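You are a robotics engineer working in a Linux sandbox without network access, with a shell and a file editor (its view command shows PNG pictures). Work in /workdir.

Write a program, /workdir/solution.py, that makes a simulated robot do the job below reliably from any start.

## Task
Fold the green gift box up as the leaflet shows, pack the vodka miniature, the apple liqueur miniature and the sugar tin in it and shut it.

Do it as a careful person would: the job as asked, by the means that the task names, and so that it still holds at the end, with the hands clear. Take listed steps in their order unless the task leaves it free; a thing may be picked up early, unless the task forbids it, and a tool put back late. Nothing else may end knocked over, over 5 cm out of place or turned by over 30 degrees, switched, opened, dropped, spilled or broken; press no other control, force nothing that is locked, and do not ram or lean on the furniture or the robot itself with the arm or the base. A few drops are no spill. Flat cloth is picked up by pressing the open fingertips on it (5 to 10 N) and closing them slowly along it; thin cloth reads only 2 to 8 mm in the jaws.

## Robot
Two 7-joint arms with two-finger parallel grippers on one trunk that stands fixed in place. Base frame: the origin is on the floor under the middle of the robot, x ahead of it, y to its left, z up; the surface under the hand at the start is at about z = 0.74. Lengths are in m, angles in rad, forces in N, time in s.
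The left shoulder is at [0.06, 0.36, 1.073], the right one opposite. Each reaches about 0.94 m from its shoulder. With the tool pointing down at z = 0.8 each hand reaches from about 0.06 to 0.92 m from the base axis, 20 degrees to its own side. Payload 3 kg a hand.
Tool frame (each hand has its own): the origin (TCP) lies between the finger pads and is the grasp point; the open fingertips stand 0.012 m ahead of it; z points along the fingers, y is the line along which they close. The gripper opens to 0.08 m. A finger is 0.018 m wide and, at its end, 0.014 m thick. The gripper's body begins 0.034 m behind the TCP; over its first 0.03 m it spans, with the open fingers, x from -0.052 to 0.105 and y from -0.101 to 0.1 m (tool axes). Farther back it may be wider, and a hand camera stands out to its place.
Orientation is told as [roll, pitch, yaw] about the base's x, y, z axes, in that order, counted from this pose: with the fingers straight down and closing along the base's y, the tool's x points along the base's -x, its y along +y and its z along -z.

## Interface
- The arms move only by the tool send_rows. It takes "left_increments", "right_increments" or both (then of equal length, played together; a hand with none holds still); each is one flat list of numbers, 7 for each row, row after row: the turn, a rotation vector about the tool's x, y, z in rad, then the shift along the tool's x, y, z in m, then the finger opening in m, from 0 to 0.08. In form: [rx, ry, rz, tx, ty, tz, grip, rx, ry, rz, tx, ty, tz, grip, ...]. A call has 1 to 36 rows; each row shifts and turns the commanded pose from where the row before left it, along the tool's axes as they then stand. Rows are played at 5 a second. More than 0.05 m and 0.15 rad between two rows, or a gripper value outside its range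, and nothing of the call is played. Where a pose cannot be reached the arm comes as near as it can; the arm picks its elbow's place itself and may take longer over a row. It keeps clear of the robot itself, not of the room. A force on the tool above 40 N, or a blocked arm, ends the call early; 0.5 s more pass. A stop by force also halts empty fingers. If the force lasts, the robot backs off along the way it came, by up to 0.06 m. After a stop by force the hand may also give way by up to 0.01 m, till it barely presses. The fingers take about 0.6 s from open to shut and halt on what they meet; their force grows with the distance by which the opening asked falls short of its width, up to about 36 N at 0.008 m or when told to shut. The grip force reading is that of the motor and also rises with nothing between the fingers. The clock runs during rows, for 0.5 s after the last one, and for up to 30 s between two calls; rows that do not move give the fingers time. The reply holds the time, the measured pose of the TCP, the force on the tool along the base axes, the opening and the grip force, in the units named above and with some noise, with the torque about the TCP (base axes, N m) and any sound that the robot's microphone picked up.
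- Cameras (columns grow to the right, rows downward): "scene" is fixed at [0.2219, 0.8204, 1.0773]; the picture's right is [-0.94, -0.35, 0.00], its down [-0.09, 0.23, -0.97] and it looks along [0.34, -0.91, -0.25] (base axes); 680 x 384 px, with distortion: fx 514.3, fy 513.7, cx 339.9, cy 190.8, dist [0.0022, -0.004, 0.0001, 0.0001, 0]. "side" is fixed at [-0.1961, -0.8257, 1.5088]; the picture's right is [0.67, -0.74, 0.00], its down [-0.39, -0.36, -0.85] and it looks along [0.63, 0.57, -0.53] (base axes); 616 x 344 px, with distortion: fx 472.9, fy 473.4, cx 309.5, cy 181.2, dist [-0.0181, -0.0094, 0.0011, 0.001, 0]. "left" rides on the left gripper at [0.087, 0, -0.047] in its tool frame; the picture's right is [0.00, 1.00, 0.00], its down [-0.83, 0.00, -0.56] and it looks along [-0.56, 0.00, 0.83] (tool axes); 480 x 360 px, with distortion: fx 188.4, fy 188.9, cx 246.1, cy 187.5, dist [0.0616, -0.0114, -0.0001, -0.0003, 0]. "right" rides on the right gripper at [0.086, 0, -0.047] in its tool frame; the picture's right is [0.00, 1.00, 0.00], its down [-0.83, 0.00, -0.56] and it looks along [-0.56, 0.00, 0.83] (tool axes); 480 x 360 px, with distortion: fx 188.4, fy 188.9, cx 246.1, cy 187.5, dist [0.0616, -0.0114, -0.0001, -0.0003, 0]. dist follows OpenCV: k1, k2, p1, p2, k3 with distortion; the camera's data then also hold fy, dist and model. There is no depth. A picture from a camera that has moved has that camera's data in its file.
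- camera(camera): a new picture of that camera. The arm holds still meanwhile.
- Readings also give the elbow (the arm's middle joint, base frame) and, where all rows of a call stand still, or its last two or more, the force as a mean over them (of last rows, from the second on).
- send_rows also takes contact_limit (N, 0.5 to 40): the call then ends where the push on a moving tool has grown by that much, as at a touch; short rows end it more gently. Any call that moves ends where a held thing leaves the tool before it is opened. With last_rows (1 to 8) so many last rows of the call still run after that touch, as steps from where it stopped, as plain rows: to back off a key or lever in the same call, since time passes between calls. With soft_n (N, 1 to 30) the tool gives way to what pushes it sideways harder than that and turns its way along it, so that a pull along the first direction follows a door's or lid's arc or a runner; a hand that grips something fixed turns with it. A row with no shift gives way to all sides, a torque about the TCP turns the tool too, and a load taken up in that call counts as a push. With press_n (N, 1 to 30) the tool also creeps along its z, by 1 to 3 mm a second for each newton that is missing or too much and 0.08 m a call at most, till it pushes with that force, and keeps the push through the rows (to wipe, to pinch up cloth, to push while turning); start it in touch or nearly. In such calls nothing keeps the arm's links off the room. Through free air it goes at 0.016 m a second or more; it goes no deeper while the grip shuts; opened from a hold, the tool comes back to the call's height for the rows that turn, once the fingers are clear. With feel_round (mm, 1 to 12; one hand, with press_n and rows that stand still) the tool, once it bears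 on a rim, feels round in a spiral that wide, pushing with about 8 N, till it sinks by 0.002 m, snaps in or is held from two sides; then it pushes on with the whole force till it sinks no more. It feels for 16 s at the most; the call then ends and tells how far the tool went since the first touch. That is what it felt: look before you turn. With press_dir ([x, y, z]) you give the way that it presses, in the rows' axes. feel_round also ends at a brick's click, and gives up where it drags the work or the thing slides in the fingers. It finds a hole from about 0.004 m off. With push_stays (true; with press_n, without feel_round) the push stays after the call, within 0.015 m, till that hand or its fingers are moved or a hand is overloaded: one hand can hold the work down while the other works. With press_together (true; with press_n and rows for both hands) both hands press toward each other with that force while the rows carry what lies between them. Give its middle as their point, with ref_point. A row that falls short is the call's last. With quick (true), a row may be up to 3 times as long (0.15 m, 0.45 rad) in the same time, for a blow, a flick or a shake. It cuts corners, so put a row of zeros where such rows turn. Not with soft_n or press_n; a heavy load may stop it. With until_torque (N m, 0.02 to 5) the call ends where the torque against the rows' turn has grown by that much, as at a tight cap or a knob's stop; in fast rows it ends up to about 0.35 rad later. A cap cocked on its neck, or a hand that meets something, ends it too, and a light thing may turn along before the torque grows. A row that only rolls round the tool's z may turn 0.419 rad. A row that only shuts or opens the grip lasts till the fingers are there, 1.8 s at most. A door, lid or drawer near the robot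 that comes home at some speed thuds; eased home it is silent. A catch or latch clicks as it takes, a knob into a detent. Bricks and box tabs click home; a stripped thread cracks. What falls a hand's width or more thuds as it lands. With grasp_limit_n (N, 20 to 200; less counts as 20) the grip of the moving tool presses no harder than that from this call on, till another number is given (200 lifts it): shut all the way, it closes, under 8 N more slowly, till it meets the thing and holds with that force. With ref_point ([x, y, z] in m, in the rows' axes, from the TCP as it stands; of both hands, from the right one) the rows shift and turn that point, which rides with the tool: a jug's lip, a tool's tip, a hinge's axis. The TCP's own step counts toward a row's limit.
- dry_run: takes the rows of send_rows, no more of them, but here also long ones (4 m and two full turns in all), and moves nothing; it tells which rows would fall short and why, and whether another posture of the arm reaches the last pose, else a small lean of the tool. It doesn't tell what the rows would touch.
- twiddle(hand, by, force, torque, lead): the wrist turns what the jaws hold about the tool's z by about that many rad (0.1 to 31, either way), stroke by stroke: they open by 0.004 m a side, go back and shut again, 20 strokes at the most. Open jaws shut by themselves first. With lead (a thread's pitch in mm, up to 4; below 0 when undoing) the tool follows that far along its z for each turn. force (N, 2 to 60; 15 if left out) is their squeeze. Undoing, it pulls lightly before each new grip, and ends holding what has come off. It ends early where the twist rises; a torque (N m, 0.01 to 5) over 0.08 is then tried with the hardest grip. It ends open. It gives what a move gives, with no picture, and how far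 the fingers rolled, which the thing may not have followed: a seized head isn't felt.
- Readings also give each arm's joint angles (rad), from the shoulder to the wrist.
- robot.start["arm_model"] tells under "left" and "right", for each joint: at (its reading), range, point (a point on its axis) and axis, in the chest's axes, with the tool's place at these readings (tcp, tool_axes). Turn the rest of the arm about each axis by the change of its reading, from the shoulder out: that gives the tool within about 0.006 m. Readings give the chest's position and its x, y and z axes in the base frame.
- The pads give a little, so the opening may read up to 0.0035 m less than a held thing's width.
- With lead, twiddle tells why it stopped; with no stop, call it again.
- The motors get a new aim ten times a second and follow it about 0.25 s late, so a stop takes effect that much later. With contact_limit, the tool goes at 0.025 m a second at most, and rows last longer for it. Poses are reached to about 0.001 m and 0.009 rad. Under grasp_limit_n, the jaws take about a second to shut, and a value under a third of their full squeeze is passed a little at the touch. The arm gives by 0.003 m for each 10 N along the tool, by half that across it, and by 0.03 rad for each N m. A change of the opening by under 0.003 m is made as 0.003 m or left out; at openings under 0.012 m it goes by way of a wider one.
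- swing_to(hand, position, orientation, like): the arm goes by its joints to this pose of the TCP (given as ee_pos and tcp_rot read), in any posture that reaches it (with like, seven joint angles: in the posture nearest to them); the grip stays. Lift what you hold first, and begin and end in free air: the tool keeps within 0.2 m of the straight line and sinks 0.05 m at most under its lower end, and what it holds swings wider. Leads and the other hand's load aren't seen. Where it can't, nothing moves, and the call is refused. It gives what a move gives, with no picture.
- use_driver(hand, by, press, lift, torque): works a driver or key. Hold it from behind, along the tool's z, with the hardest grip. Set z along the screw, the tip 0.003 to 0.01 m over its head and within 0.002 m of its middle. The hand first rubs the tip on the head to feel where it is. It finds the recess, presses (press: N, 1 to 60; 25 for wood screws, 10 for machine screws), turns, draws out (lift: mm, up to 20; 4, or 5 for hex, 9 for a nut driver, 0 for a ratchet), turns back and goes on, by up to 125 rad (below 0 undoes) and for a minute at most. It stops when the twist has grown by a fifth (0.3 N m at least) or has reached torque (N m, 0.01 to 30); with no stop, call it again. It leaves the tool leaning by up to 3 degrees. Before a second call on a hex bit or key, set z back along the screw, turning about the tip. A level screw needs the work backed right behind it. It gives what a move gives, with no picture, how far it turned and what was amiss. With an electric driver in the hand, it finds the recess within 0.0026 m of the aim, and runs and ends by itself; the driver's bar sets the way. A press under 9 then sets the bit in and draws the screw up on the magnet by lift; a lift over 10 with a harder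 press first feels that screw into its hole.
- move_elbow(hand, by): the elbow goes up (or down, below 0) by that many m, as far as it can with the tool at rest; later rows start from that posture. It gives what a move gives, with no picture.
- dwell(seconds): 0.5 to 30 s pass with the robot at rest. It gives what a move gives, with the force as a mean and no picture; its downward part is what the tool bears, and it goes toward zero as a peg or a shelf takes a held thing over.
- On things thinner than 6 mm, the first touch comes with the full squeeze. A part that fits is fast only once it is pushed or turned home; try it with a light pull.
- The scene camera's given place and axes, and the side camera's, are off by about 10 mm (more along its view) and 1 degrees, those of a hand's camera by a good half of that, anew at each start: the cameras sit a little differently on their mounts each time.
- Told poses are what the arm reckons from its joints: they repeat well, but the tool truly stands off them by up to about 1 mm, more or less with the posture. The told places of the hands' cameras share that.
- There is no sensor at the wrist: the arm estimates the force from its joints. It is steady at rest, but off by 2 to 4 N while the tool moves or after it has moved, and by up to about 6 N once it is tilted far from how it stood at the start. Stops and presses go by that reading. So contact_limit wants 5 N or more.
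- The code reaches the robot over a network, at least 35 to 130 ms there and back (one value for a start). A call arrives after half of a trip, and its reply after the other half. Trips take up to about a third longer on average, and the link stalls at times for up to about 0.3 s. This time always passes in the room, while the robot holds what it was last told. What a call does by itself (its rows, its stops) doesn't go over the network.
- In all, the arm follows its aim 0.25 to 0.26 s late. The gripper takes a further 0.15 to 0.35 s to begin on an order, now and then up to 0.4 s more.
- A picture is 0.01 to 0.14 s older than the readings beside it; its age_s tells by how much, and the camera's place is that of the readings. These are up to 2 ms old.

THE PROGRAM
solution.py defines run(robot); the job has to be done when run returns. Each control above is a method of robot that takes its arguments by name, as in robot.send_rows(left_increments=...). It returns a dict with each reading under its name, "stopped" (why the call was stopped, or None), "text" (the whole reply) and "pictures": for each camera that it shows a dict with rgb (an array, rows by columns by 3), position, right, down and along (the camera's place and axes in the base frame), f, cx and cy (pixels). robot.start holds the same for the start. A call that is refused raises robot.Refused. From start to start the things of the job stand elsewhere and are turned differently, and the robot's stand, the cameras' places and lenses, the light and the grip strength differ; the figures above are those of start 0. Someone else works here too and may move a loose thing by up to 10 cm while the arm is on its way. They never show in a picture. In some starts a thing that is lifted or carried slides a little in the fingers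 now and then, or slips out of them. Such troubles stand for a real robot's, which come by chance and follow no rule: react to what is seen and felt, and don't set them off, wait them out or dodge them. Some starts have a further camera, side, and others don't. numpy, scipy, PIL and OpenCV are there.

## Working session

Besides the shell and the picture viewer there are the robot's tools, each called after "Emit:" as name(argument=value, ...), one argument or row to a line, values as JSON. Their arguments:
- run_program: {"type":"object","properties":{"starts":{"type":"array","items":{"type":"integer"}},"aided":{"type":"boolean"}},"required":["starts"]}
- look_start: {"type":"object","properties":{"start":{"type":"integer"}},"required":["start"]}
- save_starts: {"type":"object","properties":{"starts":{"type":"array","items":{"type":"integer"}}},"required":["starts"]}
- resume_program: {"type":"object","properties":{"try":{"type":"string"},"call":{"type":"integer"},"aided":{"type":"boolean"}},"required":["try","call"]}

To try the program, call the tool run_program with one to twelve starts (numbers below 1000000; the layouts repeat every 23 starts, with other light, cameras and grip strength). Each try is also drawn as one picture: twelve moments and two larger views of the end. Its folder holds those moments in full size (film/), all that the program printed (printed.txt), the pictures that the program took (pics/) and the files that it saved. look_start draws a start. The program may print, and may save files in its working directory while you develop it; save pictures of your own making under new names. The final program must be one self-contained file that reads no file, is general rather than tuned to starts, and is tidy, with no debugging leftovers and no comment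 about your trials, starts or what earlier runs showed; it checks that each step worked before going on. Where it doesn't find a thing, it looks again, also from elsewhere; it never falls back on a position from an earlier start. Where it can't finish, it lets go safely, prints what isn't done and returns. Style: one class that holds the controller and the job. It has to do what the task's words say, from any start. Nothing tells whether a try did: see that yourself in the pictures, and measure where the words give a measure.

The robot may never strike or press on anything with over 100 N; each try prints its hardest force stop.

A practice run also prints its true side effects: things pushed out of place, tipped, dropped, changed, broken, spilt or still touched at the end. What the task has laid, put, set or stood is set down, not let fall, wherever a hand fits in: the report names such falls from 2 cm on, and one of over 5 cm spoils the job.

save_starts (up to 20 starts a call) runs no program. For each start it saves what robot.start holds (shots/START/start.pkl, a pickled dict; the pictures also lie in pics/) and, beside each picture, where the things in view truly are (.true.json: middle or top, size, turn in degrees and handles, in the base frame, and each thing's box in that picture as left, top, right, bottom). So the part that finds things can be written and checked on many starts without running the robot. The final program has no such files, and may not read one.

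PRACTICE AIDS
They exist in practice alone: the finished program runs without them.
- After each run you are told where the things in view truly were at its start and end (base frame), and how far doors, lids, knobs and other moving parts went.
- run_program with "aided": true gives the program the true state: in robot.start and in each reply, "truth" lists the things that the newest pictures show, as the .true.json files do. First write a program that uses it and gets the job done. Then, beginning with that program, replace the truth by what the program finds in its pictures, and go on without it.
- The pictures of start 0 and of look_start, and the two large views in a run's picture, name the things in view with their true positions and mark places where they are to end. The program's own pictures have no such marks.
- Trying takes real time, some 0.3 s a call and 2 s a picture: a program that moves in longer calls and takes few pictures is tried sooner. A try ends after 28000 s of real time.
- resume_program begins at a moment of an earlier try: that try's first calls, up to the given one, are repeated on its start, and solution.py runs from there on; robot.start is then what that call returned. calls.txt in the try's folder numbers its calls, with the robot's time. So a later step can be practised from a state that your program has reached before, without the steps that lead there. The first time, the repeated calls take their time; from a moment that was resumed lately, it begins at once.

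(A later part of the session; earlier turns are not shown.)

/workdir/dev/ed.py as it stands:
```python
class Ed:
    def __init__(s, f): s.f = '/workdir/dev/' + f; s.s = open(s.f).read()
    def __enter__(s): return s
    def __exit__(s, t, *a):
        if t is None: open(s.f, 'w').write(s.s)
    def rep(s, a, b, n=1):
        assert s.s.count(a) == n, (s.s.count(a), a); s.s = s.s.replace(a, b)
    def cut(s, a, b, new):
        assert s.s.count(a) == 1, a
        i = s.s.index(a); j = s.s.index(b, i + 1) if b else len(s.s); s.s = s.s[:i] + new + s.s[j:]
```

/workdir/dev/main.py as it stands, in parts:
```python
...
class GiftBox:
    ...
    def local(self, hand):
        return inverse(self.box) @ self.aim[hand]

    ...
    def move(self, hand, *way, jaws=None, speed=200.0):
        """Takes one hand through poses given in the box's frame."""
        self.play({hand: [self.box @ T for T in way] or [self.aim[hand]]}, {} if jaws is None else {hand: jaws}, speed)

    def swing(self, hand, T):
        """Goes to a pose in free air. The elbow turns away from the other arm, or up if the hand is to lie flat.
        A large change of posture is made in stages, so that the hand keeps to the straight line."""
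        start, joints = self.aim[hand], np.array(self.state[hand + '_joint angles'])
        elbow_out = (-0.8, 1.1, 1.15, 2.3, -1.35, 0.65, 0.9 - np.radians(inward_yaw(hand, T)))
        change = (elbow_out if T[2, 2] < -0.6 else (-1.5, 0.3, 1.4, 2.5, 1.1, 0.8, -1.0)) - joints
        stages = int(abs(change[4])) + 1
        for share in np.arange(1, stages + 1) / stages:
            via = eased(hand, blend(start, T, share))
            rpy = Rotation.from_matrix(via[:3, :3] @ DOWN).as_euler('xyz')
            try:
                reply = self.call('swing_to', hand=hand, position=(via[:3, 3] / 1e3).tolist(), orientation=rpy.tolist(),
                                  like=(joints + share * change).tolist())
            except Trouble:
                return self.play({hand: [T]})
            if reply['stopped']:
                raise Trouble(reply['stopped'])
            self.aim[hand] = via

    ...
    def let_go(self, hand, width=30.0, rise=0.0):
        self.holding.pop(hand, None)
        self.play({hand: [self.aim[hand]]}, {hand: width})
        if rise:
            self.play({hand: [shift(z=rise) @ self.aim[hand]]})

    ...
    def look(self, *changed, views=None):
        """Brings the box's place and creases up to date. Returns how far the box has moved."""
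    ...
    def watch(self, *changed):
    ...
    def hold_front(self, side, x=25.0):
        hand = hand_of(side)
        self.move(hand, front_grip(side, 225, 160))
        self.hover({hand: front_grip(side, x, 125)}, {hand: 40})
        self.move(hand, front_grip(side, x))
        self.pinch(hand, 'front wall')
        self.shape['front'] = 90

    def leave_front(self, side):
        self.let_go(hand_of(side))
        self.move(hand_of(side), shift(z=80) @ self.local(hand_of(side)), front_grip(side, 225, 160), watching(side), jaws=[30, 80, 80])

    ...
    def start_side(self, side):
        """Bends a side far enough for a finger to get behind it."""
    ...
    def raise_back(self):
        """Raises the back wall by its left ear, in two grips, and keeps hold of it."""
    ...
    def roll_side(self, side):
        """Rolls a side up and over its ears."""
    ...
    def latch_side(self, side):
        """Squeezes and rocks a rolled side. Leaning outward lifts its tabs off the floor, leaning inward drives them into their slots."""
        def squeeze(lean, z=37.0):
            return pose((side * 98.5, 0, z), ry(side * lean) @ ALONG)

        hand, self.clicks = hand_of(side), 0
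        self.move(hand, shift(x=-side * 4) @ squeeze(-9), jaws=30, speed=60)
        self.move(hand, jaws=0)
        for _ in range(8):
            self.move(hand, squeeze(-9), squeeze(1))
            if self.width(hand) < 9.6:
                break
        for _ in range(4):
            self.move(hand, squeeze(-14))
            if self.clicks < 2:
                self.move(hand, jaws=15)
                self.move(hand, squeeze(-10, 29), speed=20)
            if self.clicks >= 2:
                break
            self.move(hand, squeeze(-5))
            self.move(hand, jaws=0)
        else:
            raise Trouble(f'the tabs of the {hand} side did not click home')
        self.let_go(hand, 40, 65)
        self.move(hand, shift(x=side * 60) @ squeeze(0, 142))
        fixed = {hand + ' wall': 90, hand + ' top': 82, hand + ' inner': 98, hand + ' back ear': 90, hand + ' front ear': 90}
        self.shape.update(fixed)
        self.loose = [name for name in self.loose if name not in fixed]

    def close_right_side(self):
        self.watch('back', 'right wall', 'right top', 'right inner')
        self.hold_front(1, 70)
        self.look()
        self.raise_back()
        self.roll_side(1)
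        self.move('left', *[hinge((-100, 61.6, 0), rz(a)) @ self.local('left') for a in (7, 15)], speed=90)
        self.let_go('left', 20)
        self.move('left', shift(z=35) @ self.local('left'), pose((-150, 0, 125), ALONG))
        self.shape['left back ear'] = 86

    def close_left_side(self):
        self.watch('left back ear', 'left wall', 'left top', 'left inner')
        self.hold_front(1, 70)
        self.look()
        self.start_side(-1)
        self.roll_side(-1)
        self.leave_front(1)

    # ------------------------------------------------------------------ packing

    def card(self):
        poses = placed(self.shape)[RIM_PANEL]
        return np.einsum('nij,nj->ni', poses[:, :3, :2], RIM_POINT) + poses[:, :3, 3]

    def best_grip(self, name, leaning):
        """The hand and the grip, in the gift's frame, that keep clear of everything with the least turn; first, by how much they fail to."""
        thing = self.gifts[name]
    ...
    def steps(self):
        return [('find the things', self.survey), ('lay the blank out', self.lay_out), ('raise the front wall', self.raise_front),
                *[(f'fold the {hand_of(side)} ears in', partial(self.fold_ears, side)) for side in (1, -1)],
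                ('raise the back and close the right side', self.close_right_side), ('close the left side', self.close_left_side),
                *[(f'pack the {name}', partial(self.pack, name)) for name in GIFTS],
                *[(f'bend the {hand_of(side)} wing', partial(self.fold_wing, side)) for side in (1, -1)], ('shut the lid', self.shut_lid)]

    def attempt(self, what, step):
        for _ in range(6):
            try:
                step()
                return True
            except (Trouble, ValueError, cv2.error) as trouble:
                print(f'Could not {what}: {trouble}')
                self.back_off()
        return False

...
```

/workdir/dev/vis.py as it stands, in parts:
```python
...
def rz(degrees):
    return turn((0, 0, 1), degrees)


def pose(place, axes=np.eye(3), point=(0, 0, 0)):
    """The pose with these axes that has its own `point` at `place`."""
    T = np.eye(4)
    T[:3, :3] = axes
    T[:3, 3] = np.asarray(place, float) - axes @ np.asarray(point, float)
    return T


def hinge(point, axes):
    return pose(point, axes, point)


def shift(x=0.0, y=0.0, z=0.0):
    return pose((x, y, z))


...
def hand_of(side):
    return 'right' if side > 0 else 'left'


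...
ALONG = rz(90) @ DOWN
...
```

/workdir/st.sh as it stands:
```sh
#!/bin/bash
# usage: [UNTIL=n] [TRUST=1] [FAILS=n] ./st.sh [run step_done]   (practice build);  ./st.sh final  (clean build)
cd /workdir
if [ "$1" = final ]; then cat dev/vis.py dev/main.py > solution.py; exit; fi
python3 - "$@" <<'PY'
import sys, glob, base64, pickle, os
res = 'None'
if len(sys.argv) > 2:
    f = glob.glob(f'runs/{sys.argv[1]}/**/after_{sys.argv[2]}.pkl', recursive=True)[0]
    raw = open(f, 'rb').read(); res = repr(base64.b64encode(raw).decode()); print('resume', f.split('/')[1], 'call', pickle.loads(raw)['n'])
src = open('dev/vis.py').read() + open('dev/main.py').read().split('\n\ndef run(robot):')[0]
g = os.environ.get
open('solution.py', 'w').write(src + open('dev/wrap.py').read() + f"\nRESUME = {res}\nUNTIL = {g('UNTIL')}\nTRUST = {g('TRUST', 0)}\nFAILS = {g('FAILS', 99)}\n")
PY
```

```bash
cd /workdir/dev && python3 - <<'E'
from ed import Ed
with Ed('main.py') as e:
    e.rep("""        stages = int(abs(change[4])) + 1
        for share in np.arange(1, stages + 1) / stages:
""","""        for share in (1 / 3, 2 / 3, 1) if abs(change[4]) > 1.6 else (1,):
""")
    e.rep("""        hand, self.clicks = hand_of(side), 0
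        self.move(hand, shift(x=-side * 4)""","""        hand = hand_of(side)
        self.move(hand, shift(x=-side * 4)""")
    e.cut("""        fixed = {hand + ' wall': 90,""","    # ------------------------------------------------------------------ packing", '''
    def roll_right_side(self):
        self.watch('back', 'left back ear', 'right wall', 'right top', 'right inner')
        self.hold_front(1, 70)
        self.look()
        self.raise_back()
        self.roll_side(1)
        self.move('left', *[hinge((-100, 61.6, 0), rz(a)) @ self.local('left') for a in (7, 15)], speed=90)
        self.let_go('left', 20)
        self.move('left', pose((-108, -3, 85), ALONG), pose((-150, -3, 125), ALONG))

    def roll_left_side(self):
        self.watch('left back ear', 'left wall', 'left top', 'left inner')
        self.hold_front(1, 70)
        self.look()
        self.start_side(-1)
        self.roll_side(-1)
        self.leave_front(1)

    def close_side(self, hand, roll):
        """A side is closed for good once both its tabs have been heard to click."""
        if self.clicks < 2:
            roll()
        fixed = {hand + ' wall': 90, hand + ' top': 82, hand + ' inner': 98, hand + ' back ear': 90, hand + ' front ear': 90}
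        self.shape.update({'left back ear': 86, **fixed})
        self.loose = [name for name in self.loose if name not in fixed]

''')
    e.rep("""                ('raise the back and close the right side', self.close_right_side), ('close the left side', self.close_left_side),
""","""                ('raise the back and close the right side', partial(self.close_side, 'right', self.roll_right_side)),
                ('close the left side', partial(self.close_side, 'left', self.roll_left_side)),
""")
    e.rep("""    def attempt(self, what, step):
""","""    def attempt(self, what, step):
        self.clicks = 0
""")
E
cd ..; grep -h "close_left_side/watch/look\|close_right_side/watch/look" runs/07[04]*/log.txt | cut -c1-200 | head -60
```

```text
#151 LOOK close_right_side/watch/look 0.85 1.5s d=[ 0.5 -0.6 -0.1] lfe=85.5+6.4 rbe=86.0+3.1 ro=25.4-0.1 rt=7.7+3.6 ri=4.4-4.3
#205 LOOK close_left_side/watch/look 0.85 1.5s d=[-0.1  0.2 -0. ] lfe=85.2+6.2 lbe=78.3+8.1 lt=-0.2+1.8 li=-0.3+1.3
#204 LOOK close_right_side/watch/look 0.86 1.5s d=[-0.2 -2.1 -0.3] lfe=87.8+6.0 lbe=88.4+5.1 rfe=94.2-9.7 rbe=85.1+5.3 ro=26.1+0.4 rt=7.3+4.7 ri=4.7-5.4
#261 LOOK close_left_side/watch/look 0.70 1.5s d=[-0.1  0.9 -0.1] lfe=87.6+5.7 lbe=80.3-62.6 lo=0.4-3.8 lt=-0.1+2.3 li=-0.3+10.2
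#145 LOOK close_right_side/watch/look 0.83 1.6s d=[-0.1  0.3 -0.3] lfe=85.9+5.5 rbe=85.9+4.3 ro=26.8-0.1 rt=7.2+3.8 ri=3.3-4.3
#201 LOOK close_left_side/watch/look 0.80 1.5s d=[-0.6 -0.1 -0.1] lfe=85.7+6.3 lbe=78.9+7.0 lt=-0.2+2.5 li=-0.3+2.9
#138 LOOK close_right_side/watch/look 0.85 1.6s d=[-0.3 -0.8 -0. ] lfe=86.3+4.7 rfe=85.3+3.1 rbe=85.9+3.8 ro=26.7-0.6 rt=6.6+4.4 ri=3.5-3.9
#188 LOOK close_left_side/watch/look 0.81 1.6s d=[ 0.  -0.4  0. ] lfe=86.1+4.2 lbe=79.7+7.5 lo=0.5-2.3 lt=-0.2+2.2 li=-0.3+2.1
#147 LOOK close_right_side/watch/look 0.80 1.6s d=[ 0.5 -0.  -0.1] lfe=85.0+5.0 rbe=85.6+3.4 ro=27.5-0.6 rt=4.9+4.3 ri=2.5-4.1
#200 LOOK close_left_side/watch/look 0.76 1.4s d=[ 0.9  1.4 -0. ] lfe=85.0+5.6 lbe=79.9+6.7 lt=-0.2+2.6 li=-0.3+5.5
#131 LOOK close_right_side/watch/look 0.86 1.6s d=[-0.3  0.9 -0.1] lfe=86.5+6.0 rbe=86.2+3.4 ro=26.9-0.5 rt=6.2+5.5 ri=4.5-5.2
#198 LOOK close_left_side/watch/look 0.85 1.4s d=[-0.1  0.7  0.1] lfe=86.3+6.5 lbe=72.4+10.3 lo=0.2-2.3 lt=-0.2+1.9 li=-0.3+3.2
#241 LOOK close_left_side/watch/look 0.67 1.7s d=[-0.1  1.8 -0. ] lfe=87.1+5.8 lo=51.8-2.7 lt=46.4+8.9 li=65.1-10.2
#277 LOOK close_left_side/watch/look 0.69 1.6s d=[ 0.5  2.1 -0.1] lfe=87.0+5.4 lo=51.9-6.1 lt=45.3+10.5 li=68.6-13.5
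#313 LOOK close_left_side/watch/look 0.72 1.5s d=[0.9 1.3 0. ] lfe=86.9+4.7 lo=51.9-6.3 lt=44.4+9.6 li=70.3-12.6
#349 LOOK close_left_side/watch/look 0.71 1.4s d=[-0.   2.1 -0.1] lfe=86.9+4.1 lo=51.9-6.3 lt=43.7+9.9 li=71.1-13.0
#143 LOOK close_right_side/watch/look 0.84 1.6s d=[-0.3  0.9 -0. ] lfe=85.7+5.7 rbe=86.0+3.9 ro=28.1-0.4 rt=3.4+4.2 ri=2.4-4.1
#197 LOOK close_left_side/watch/look 0.88 1.4s d=[0.3 1.2 0.1] lfe=85.5+5.9 lbe=78.3+7.5 lo=0.4-2.6 lt=-0.2+2.1 li=-0.3+3.1
#144 LOOK close_right_side/watch/look 0.89 1.6s d=[-0.3 -0.2  0. ] lfe=86.6+5.8 lbe=85.6+4.6 rfe=92.7-8.1 rbe=86.7+2.9 ro=28.0-0.2 rt=4.3+2.2 ri=2.5-2.0
#198 LOOK close_right_side/watch/look 0.78 1.6s d=[ 0.1  0.2 -0. ] lfe=85.9+6.5 lbe=68.6-2.7 rfe=92.8-4.8 ro=48.5+0.4 rt=46.6+0.9 ri=58.1-1.5
#263 LOOK close_right_side/watch/look 0.78 1.7s d=[-0.1 -0.4 -0. ] lfe=85.6+6.1 lbe=68.7-2.8 rfe=92.0-2.8 ro=47.1+0.1 rt=45.3+4.2 ri=60.5-4.5
#309 LOOK close_right_side/watch/look 0.85 1.7s d=[ 0.1 -0.1  0.1] lfe=85.3+5.7 ro=47.8+0.3 rt=42.9+5.4 ri=62.6-6.1
#355 LOOK close_right_side/watch/look 0.83 1.7s d=[-0.3 -0.1  0.1] lfe=85.0+5.5 lbe=68.7-2.8 ro=47.9+0.4 rt=42.5+5.9 ri=62.9-6.0
#401 LOOK close_right_side/watch/look 0.77 1.7s d=[-0.  -0.3  0.1] lfe=84.8+5.0 ro=47.7+0.8 rt=42.7+4.6 ri=62.8-5.2
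#132 LOOK close_right_side/watch/look 0.84 4.9s d=[ 0.1 -0.4 -0.1] rbe=85.6+2.5 ro=27.3-0.8 rt=5.5+3.8 ri=3.5-2.9
#182 LOOK close_left_side/watch/look 0.88 1.8s d=[-0.5  0.1 -0.2] lbe=78.7+4.8 lo=0.5-2.3 lt=-0.2+1.9 li=-0.3+2.8 rt=85.4-3.4 ri=94.0+4.0
#132 LOOK close_right_side/watch/look 0.86 1.9s d=[0.1 0.8 0.1] ro=27.5-0.1 rt=5.4+4.8 ri=4.2-5.2
#182 LOOK close_left_side/watch/look 0.81 1.8s d=[-0.1  0.6  0. ] lbe=77.3+2.8 lo=0.6-1.7 lt=-0.2+1.8 li=-0.3+1.2
#167 LOOK close_right_side/watch/look 0.86 1.8s d=[ 1.1 -2.1 -0.3] ro=26.5-0.1 rt=5.9+3.6 ri=3.3-3.3
#217 LOOK close_left_side/watch/look 0.83 1.5s d=[ 0.7 -1.2 -0.3] lbe=78.8+4.1 lo=0.5-1.3 lt=-0.2+0.4 li=-0.3+2.6
#132 LOOK close_right_side/watch/look 0.89 1.9s d=[0.9 0.7 0.2] ro=25.9-0.5 rt=7.0+6.6 ri=6.0-6.0
#194 LOOK close_right_side/watch/look 0.90 3.3s d=[0.8 0.7 0.2] lbe=80.1-14.6 ro=89.6+1.4 rt=80.4+8.6 ri=98.8-7.2
#263 LOOK close_right_side/watch/look 0.90 3.1s d=[0.7 0.5 0.1] lfe=75.5+6.4 ro=89.6+5.3 rt=83.9-31.9 ri=95.4-43.0
#291 LOOK close_right_side/watch/look 0.90 3.1s d=[1.  0.6 0.2] ro=89.6-1.5 rt=83.9+23.9 ri=95.4-51.5
#360 LOOK close_right_side/watch/look 0.86 3.1s d=[1.1 0.6 0.2] ro=89.6+4.9 rt=85.6-29.9 ri=93.7-40.2
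#429 LOOK close_right_side/watch/look 0.86 3.6s d=[0.4 0.5 0.2] ro=89.6+5.0 rt=85.6-31.4 ri=93.8-40.4
#131 LOOK close_right_side/watch/look 0.87 2.0s d=[ 0.2 -0.4  0.2] ro=29.1-0.7 rt=1.2+2.9 ri=1.3-2.2
#181 LOOK close_left_side/watch/look 0.86 1.7s d=[0.6 0.3 0.1] lbe=78.4+3.0 lo=0.6-1.6 lt=-0.2+0.9 li=-0.3+2.3
#208 LOOK close_left_side/watch/look 0.87 1.7s d=[ 0.7 -0.2  0.3] lbe=78.4+0.9 lt=1.2+2.2 li=1.3+0.6
#131 LOOK close_right_side/watch/look 0.86 2.1s d=[-0.7  0.3  0.1] lbe=85.8+4.7 ro=28.2+0.2 rt=3.9+1.3 ri=1.9-1.9
#181 LOOK close_left_side/watch/look 0.82 2.1s d=[-1.   0.4  0.2] lbe=79.1+5.9 lo=0.6-1.6 lt=-0.1+1.9 li=-0.3-0.1
#139 LOOK close_right_side/watch/look 0.88 1.7s d=[-0.8  0.4  0. ] lfe=86.4+2.5 ro=26.5-0.2 rt=6.7+4.6 ri=5.1-4.9
#194 LOOK close_left_side/watch/look 0.78 1.9s d=[-0.3 -1.2  0.2] lbe=80.3+4.8 lt=-0.2+1.3 li=-0.3-0.6 rt=78.9+3.1
#131 LOOK close_right_side/watch/look 0.91 1.9s d=[-0.1  0.8  0.3] ro=27.6-0.8 rt=5.6+4.9 ri=3.1-4.0
#181 LOOK close_left_side/watch/look 0.90 1.8s d=[-0.2  1.3  0.3] lbe=79.7+2.2 lt=-0.2+0.8 li=-0.3+4.5
```

```bash
cd /workdir/dev && python3 - <<'E'
from ed import Ed
with Ed('main.py') as e:
    e.rep("self.watch('back', 'left back ear', 'right wall'","self.watch('back', 'right wall'")
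E
cd ..; cat runs/074_start104/printed.txt | cut -c1-200; awk '{n=substr($1,2)+0} n>=181 && n<=228' runs/074_start104/log.txt | grep -v come_in | cut -c1-230; cat runs/07[04]*/printed.txt runs/069*/printed.txt | grep Could | cut -c1-130 | sort | uniq -c | sort -rn
```

```text
Could not close the left side: the left wall did not come up
  (call 197)
Could not pack the sugar tin: stopped in row 13 (left hand): the held thing left the tool; the commanded pose is now the measured one
  (call 311)
ended at step 12, call 452, t=923.8
#181 LOOK close_left_side/watch/look 0.86 1.7s d=[0.6 0.3 0.1] lbe=78.4+3.0 lo=0.6-1.6 lt=-0.2+0.9 li=-0.3+2.3
#182 close_left_side/hold_front l [-226   -7  170] w=79.9 F=[0 1 2] r [225 -61 160] w=79.9 F=[ 1  0 -1] 
#183 close_left_side/hold_front/hover l [-226   -7  170] w=79.9 F=[1 2 2] r [ 70 -62 125] w=40.1 F=[ 0  1 -1] 
#185 LOOK hold_front/hover/look 0.86 0.1s d=[1.  0.4 0. ] li=-0.3+2.6
#186 close_left_side/hold_front l [-226   -7  170] w=79.9 F=[1 1 3] r [ 70 -62  51] w=40.1 F=[-1  3 -1] 
#187 close_left_side/hold_front/pinch l [-226   -7  170] w=79.9 F=[1 1 3] r [ 70 -62  51] w=2.9 F=[-1  3 -1] 
#189 LOOK close_left_side/look 0.86 0.1s d=[1.1 0.7 0.1] li=-0.3+2.8
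#190 close_left_side/start_side/get_under l [-273   -5  117] w=0.0 F=[1 1 3] r [ 70 -63 109] w=2.9 F=[ 1  1 -1] 
#191 close_left_side/start_side/get_under l [-239   -5   30] w=0.0 F=[-4  1  3] r [ 70 -63 109] w=2.9 F=[ 0  1 -1] 
#192 close_left_side/start_side/get_under l [-239   -5   30] w=0.0 F=[-3  1  2] r [ 70 -62  54] w=2.9 F=[2 0 8] 
#193 close_left_side/start_side l [-165   -5  110] w=0.0 F=[-2  0  2] r [ 70 -62  54] w=2.9 F=[2 0 8] 
#194 close_left_side/start_side/wait l [-165   -5  110] w=0.0 F=[-2  0  2] r [ 70 -62  54] w=2.9 F=[2 0 8] 
#195 close_left_side/start_side l [-225  -10  170] w=0.0 F=[0 0 0] r [ 69 -62  54] w=2.9 F=[1 1 8] 
#197 LOOK close_left_side/start_side/look 0.87 1.7s d=[0.5 0.4 0.4]
#198 back_off/back_off/let_go l [-224  -10  170] w=0.0 F=[0 0 0] r [ 70 -61  54] w=22.8 F=[0 1 0] 
#199 back_off/back_off l [-224  -10  170] w=0.0 F=[-2  2  0] r [ 71 -62 147] w=22.8 F=[1 1 0] 
#200 back_off/back_off l [-243   -9  227] w=0.0 F=[0 0 1] r [ 71 -62 147] w=22.8 F=[2 1 1] 
#208 LOOK close_left_side/watch/look 0.87 1.7s d=[ 0.7 -0.2  0.3] lbe=78.4+0.9 lt=1.2+2.2 li=1.3+0.6
#209 close_left_side/hold_front l [-226  -10  170] w=79.9 F=[-1  1  2] r [225 -62 160] w=79.9 F=[1 1 0] 
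#210 close_left_side/hold_front/hover l [-226  -10  170] w=79.9 F=[0 0 3] r [ 70 -61 125] w=40.1 F=[0 1 1] 
#212 LOOK hold_front/hover/look 0.85 0.1s d=[0.8 0.4 0.4]
#213 close_left_side/hold_front l [-225  -10  170] w=79.9 F=[-1  1  3] r [ 70 -61  51] w=40.1 F=[0 2 1] 
#214 close_left_side/hold_front/pinch l [-225  -10  170] w=79.9 F=[0 1 3] r [ 70 -61  51] w=2.9 F=[0 2 1] 
#216 LOOK close_left_side/look 0.87 0.1s d=[0.7 0.6 0.2]
#217 close_left_side/start_side/get_under l [-272   -5  117] w=0.0 F=[0 3 4] r [ 70 -62 110] w=2.9 F=[ 0  0 -1] 
#218 close_left_side/start_side/get_under l [-239   -5   29] w=0.0 F=[-2  1  2] r [ 70 -62 109] w=2.9 F=[ 0  1 -1] 
#219 close_left_side/start_side/get_under l [-239   -5   29] w=0.0 F=[-3  1  0] r [ 70 -62  51] w=2.9 F=[1 2 1] 
#220 close_left_side/start_side l [-166   -5  109] w=0.0 F=[-3  1  3] r [ 70 -62  51] w=2.9 F=[1 2 0] 
#221 close_left_side/start_side/wait l [-166   -5  109] w=0.0 F=[-3  1  3] r [ 70 -62  51] w=2.9 F=[1 3 0] 
#222 close_left_side/start_side l [-225  -11  170] w=0.0 F=[-1  1  2] r [ 70 -62  51] w=2.9 F=[ 0  1 -1] 
#224 LOOK close_left_side/start_side/look 0.87 0.8s d=[0.5 0.8 0.2] lt=6.8+1.0
#228 close_left_side/roll_side l [-93   0  76] w=44.4 F=[-1  1  5] r [ 70 -61  51] w=2.9 F=[ 1  2 -1] 
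      6 Could not pack the vodka miniature: the vodka miniature is no longer where it was
      6 Could not bend the right wing: a pose was out of reach
      5 Could not raise the back and close the right side: the tabs of the right side did not click home
      5 Could not pack the apple liqueur miniature: the apple liqueur miniature is no longer where it was
      4 Could not raise the front wall: a pose was out of reach
      2 Could not raise the back and close the right side: stopped in row 6 (right hand): the force on the tool passed its limit at 54 N (
      2 Could not raise the back and close the right side: a pose was out of reach
      2 Could not close the left side: the left wall did not come up
      1 Could not raise the front wall: the front wall did not come up
      1 Could not raise the back and close the right side: stopped in row 6 (right hand): the force on the tool passed its limit at 60 N (
      1 Could not raise the back and close the right side: stopped in row 6 (right hand): the force on the tool passed its limit at 58 N (
      1 Could not raise the back and close the right side: stopped in row 6 (right hand): the force on the tool passed its limit at 57 N (
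      1 Could not pack the vodka miniature: stopped in row 8 (right hand): the held thing left the tool; the commanded pose is now the mea
      1 Could not pack the sugar tin: stopped in row 13 (left hand): the held thing left the tool; the commanded pose is now the measured 
      1 Could not fold the right ears in: the right front ear does not stay folded
      1 Could not fold the right ears in: stopped in row 8 (left hand): the held thing left the tool; the commanded pose is now the measur
      1 Could not fold the left ears in: the left back ear does not stay folded
      1 Could not fold the left ears in: stopped in row 5 (right hand): the held thing left the tool; the commanded pose is now the measur
      1 Could not close the left side: stopped in row 6 (left hand): the force on the tool passed its limit at 64 N (the readings are from
      1 Could not close the left side: stopped in row 6 (left hand): the force on the tool passed its limit at 60 N (the readings are from
      1 Could not close the left side: stopped in row 6 (left hand): the force on the tool passed its limit at 57 N (the readings are from
      1 Could not close the left side: stopped in row 6 (left hand): the force on the tool passed its limit at 50 N (the readings are from
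      1 Could not close the left side: stopped in row 6 (left hand): the force on the tool passed its limit at 48 N (the readings are from
      1 Could not close the left side: a pose was out of reach
      1 Could not bend the left wing: stopped (left hand): the force on the tool passed its limit at 203 N (the readings are from after th
```

```bash
cd /workdir && python3 dev/dry.py 11 16 18 19 2>&1 | cut -c1-900 && ./st.sh
```

```text
The box is folded, packed and shut.
11 calls 302 t 619 [390. 202. -93.]    dev2 r [ -78   31 -202] dev3 l [ -63  -62 -211] pry_front {'right stand': 125} pry_front {'right stand': 126} overbend_front {'right stand': 121} hold_front {'left shoulder': 293} hover {'left shoulder': 294} overbend_front_ear {'left shoulder': 295} dev101 l [-12  10 -30] dev165 l [ 47 -21   2] dev179 r [ 75 -10   6] dev180 l [ 47 -21   2] dev181 l [ 47 -21   2] dev195 r [43 -2 -6] dev196 l [ 47 -21   2] dev224 r [-26 -13 -33] dev238 r [-22  11   8]
The box is folded, packed and shut.
16 calls 295 t 604 [462. 100. -90.]    dev2 r [ -66   54 -192] dev4 l [ -75  -58 -203] dev94 l [ -2  17 -28] dev158 l [ 27 -12   0] dev159 r [ 22   4 -12] dev172 r [ 35  -3 -18] dev173 l [ 27 -12   0] dev174 l [ 27 -12   0] dev189 l [ 27 -12   0] dev191 l [ 10 -25  -2]
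The box is folded, packed and shut.
18 calls 294 t 600 [502.  60. -90.]    dev1 r [ -75   50 -201] dev3 l [ -74  -65 -203] pry_front[0, 11, 40] dev93 l [  5  18 -26] dev171 r [ 37 -17  12]
The box is folded, packed and shut.
19 calls 306 t 629 [446. 142. -93.]    dev2 r [ -77   41 -197] dev3 l [ -76  -46 -205] dev105 l [ -5  15 -30] dev169 l [ 34 -16   0] dev183 r [ 51 -10  -4] dev184 l [ 34 -16   0] dev185 l [ 34 -16   0] dev199 r [ 10   9 -38] dev200 l [ 34 -16   0]
```

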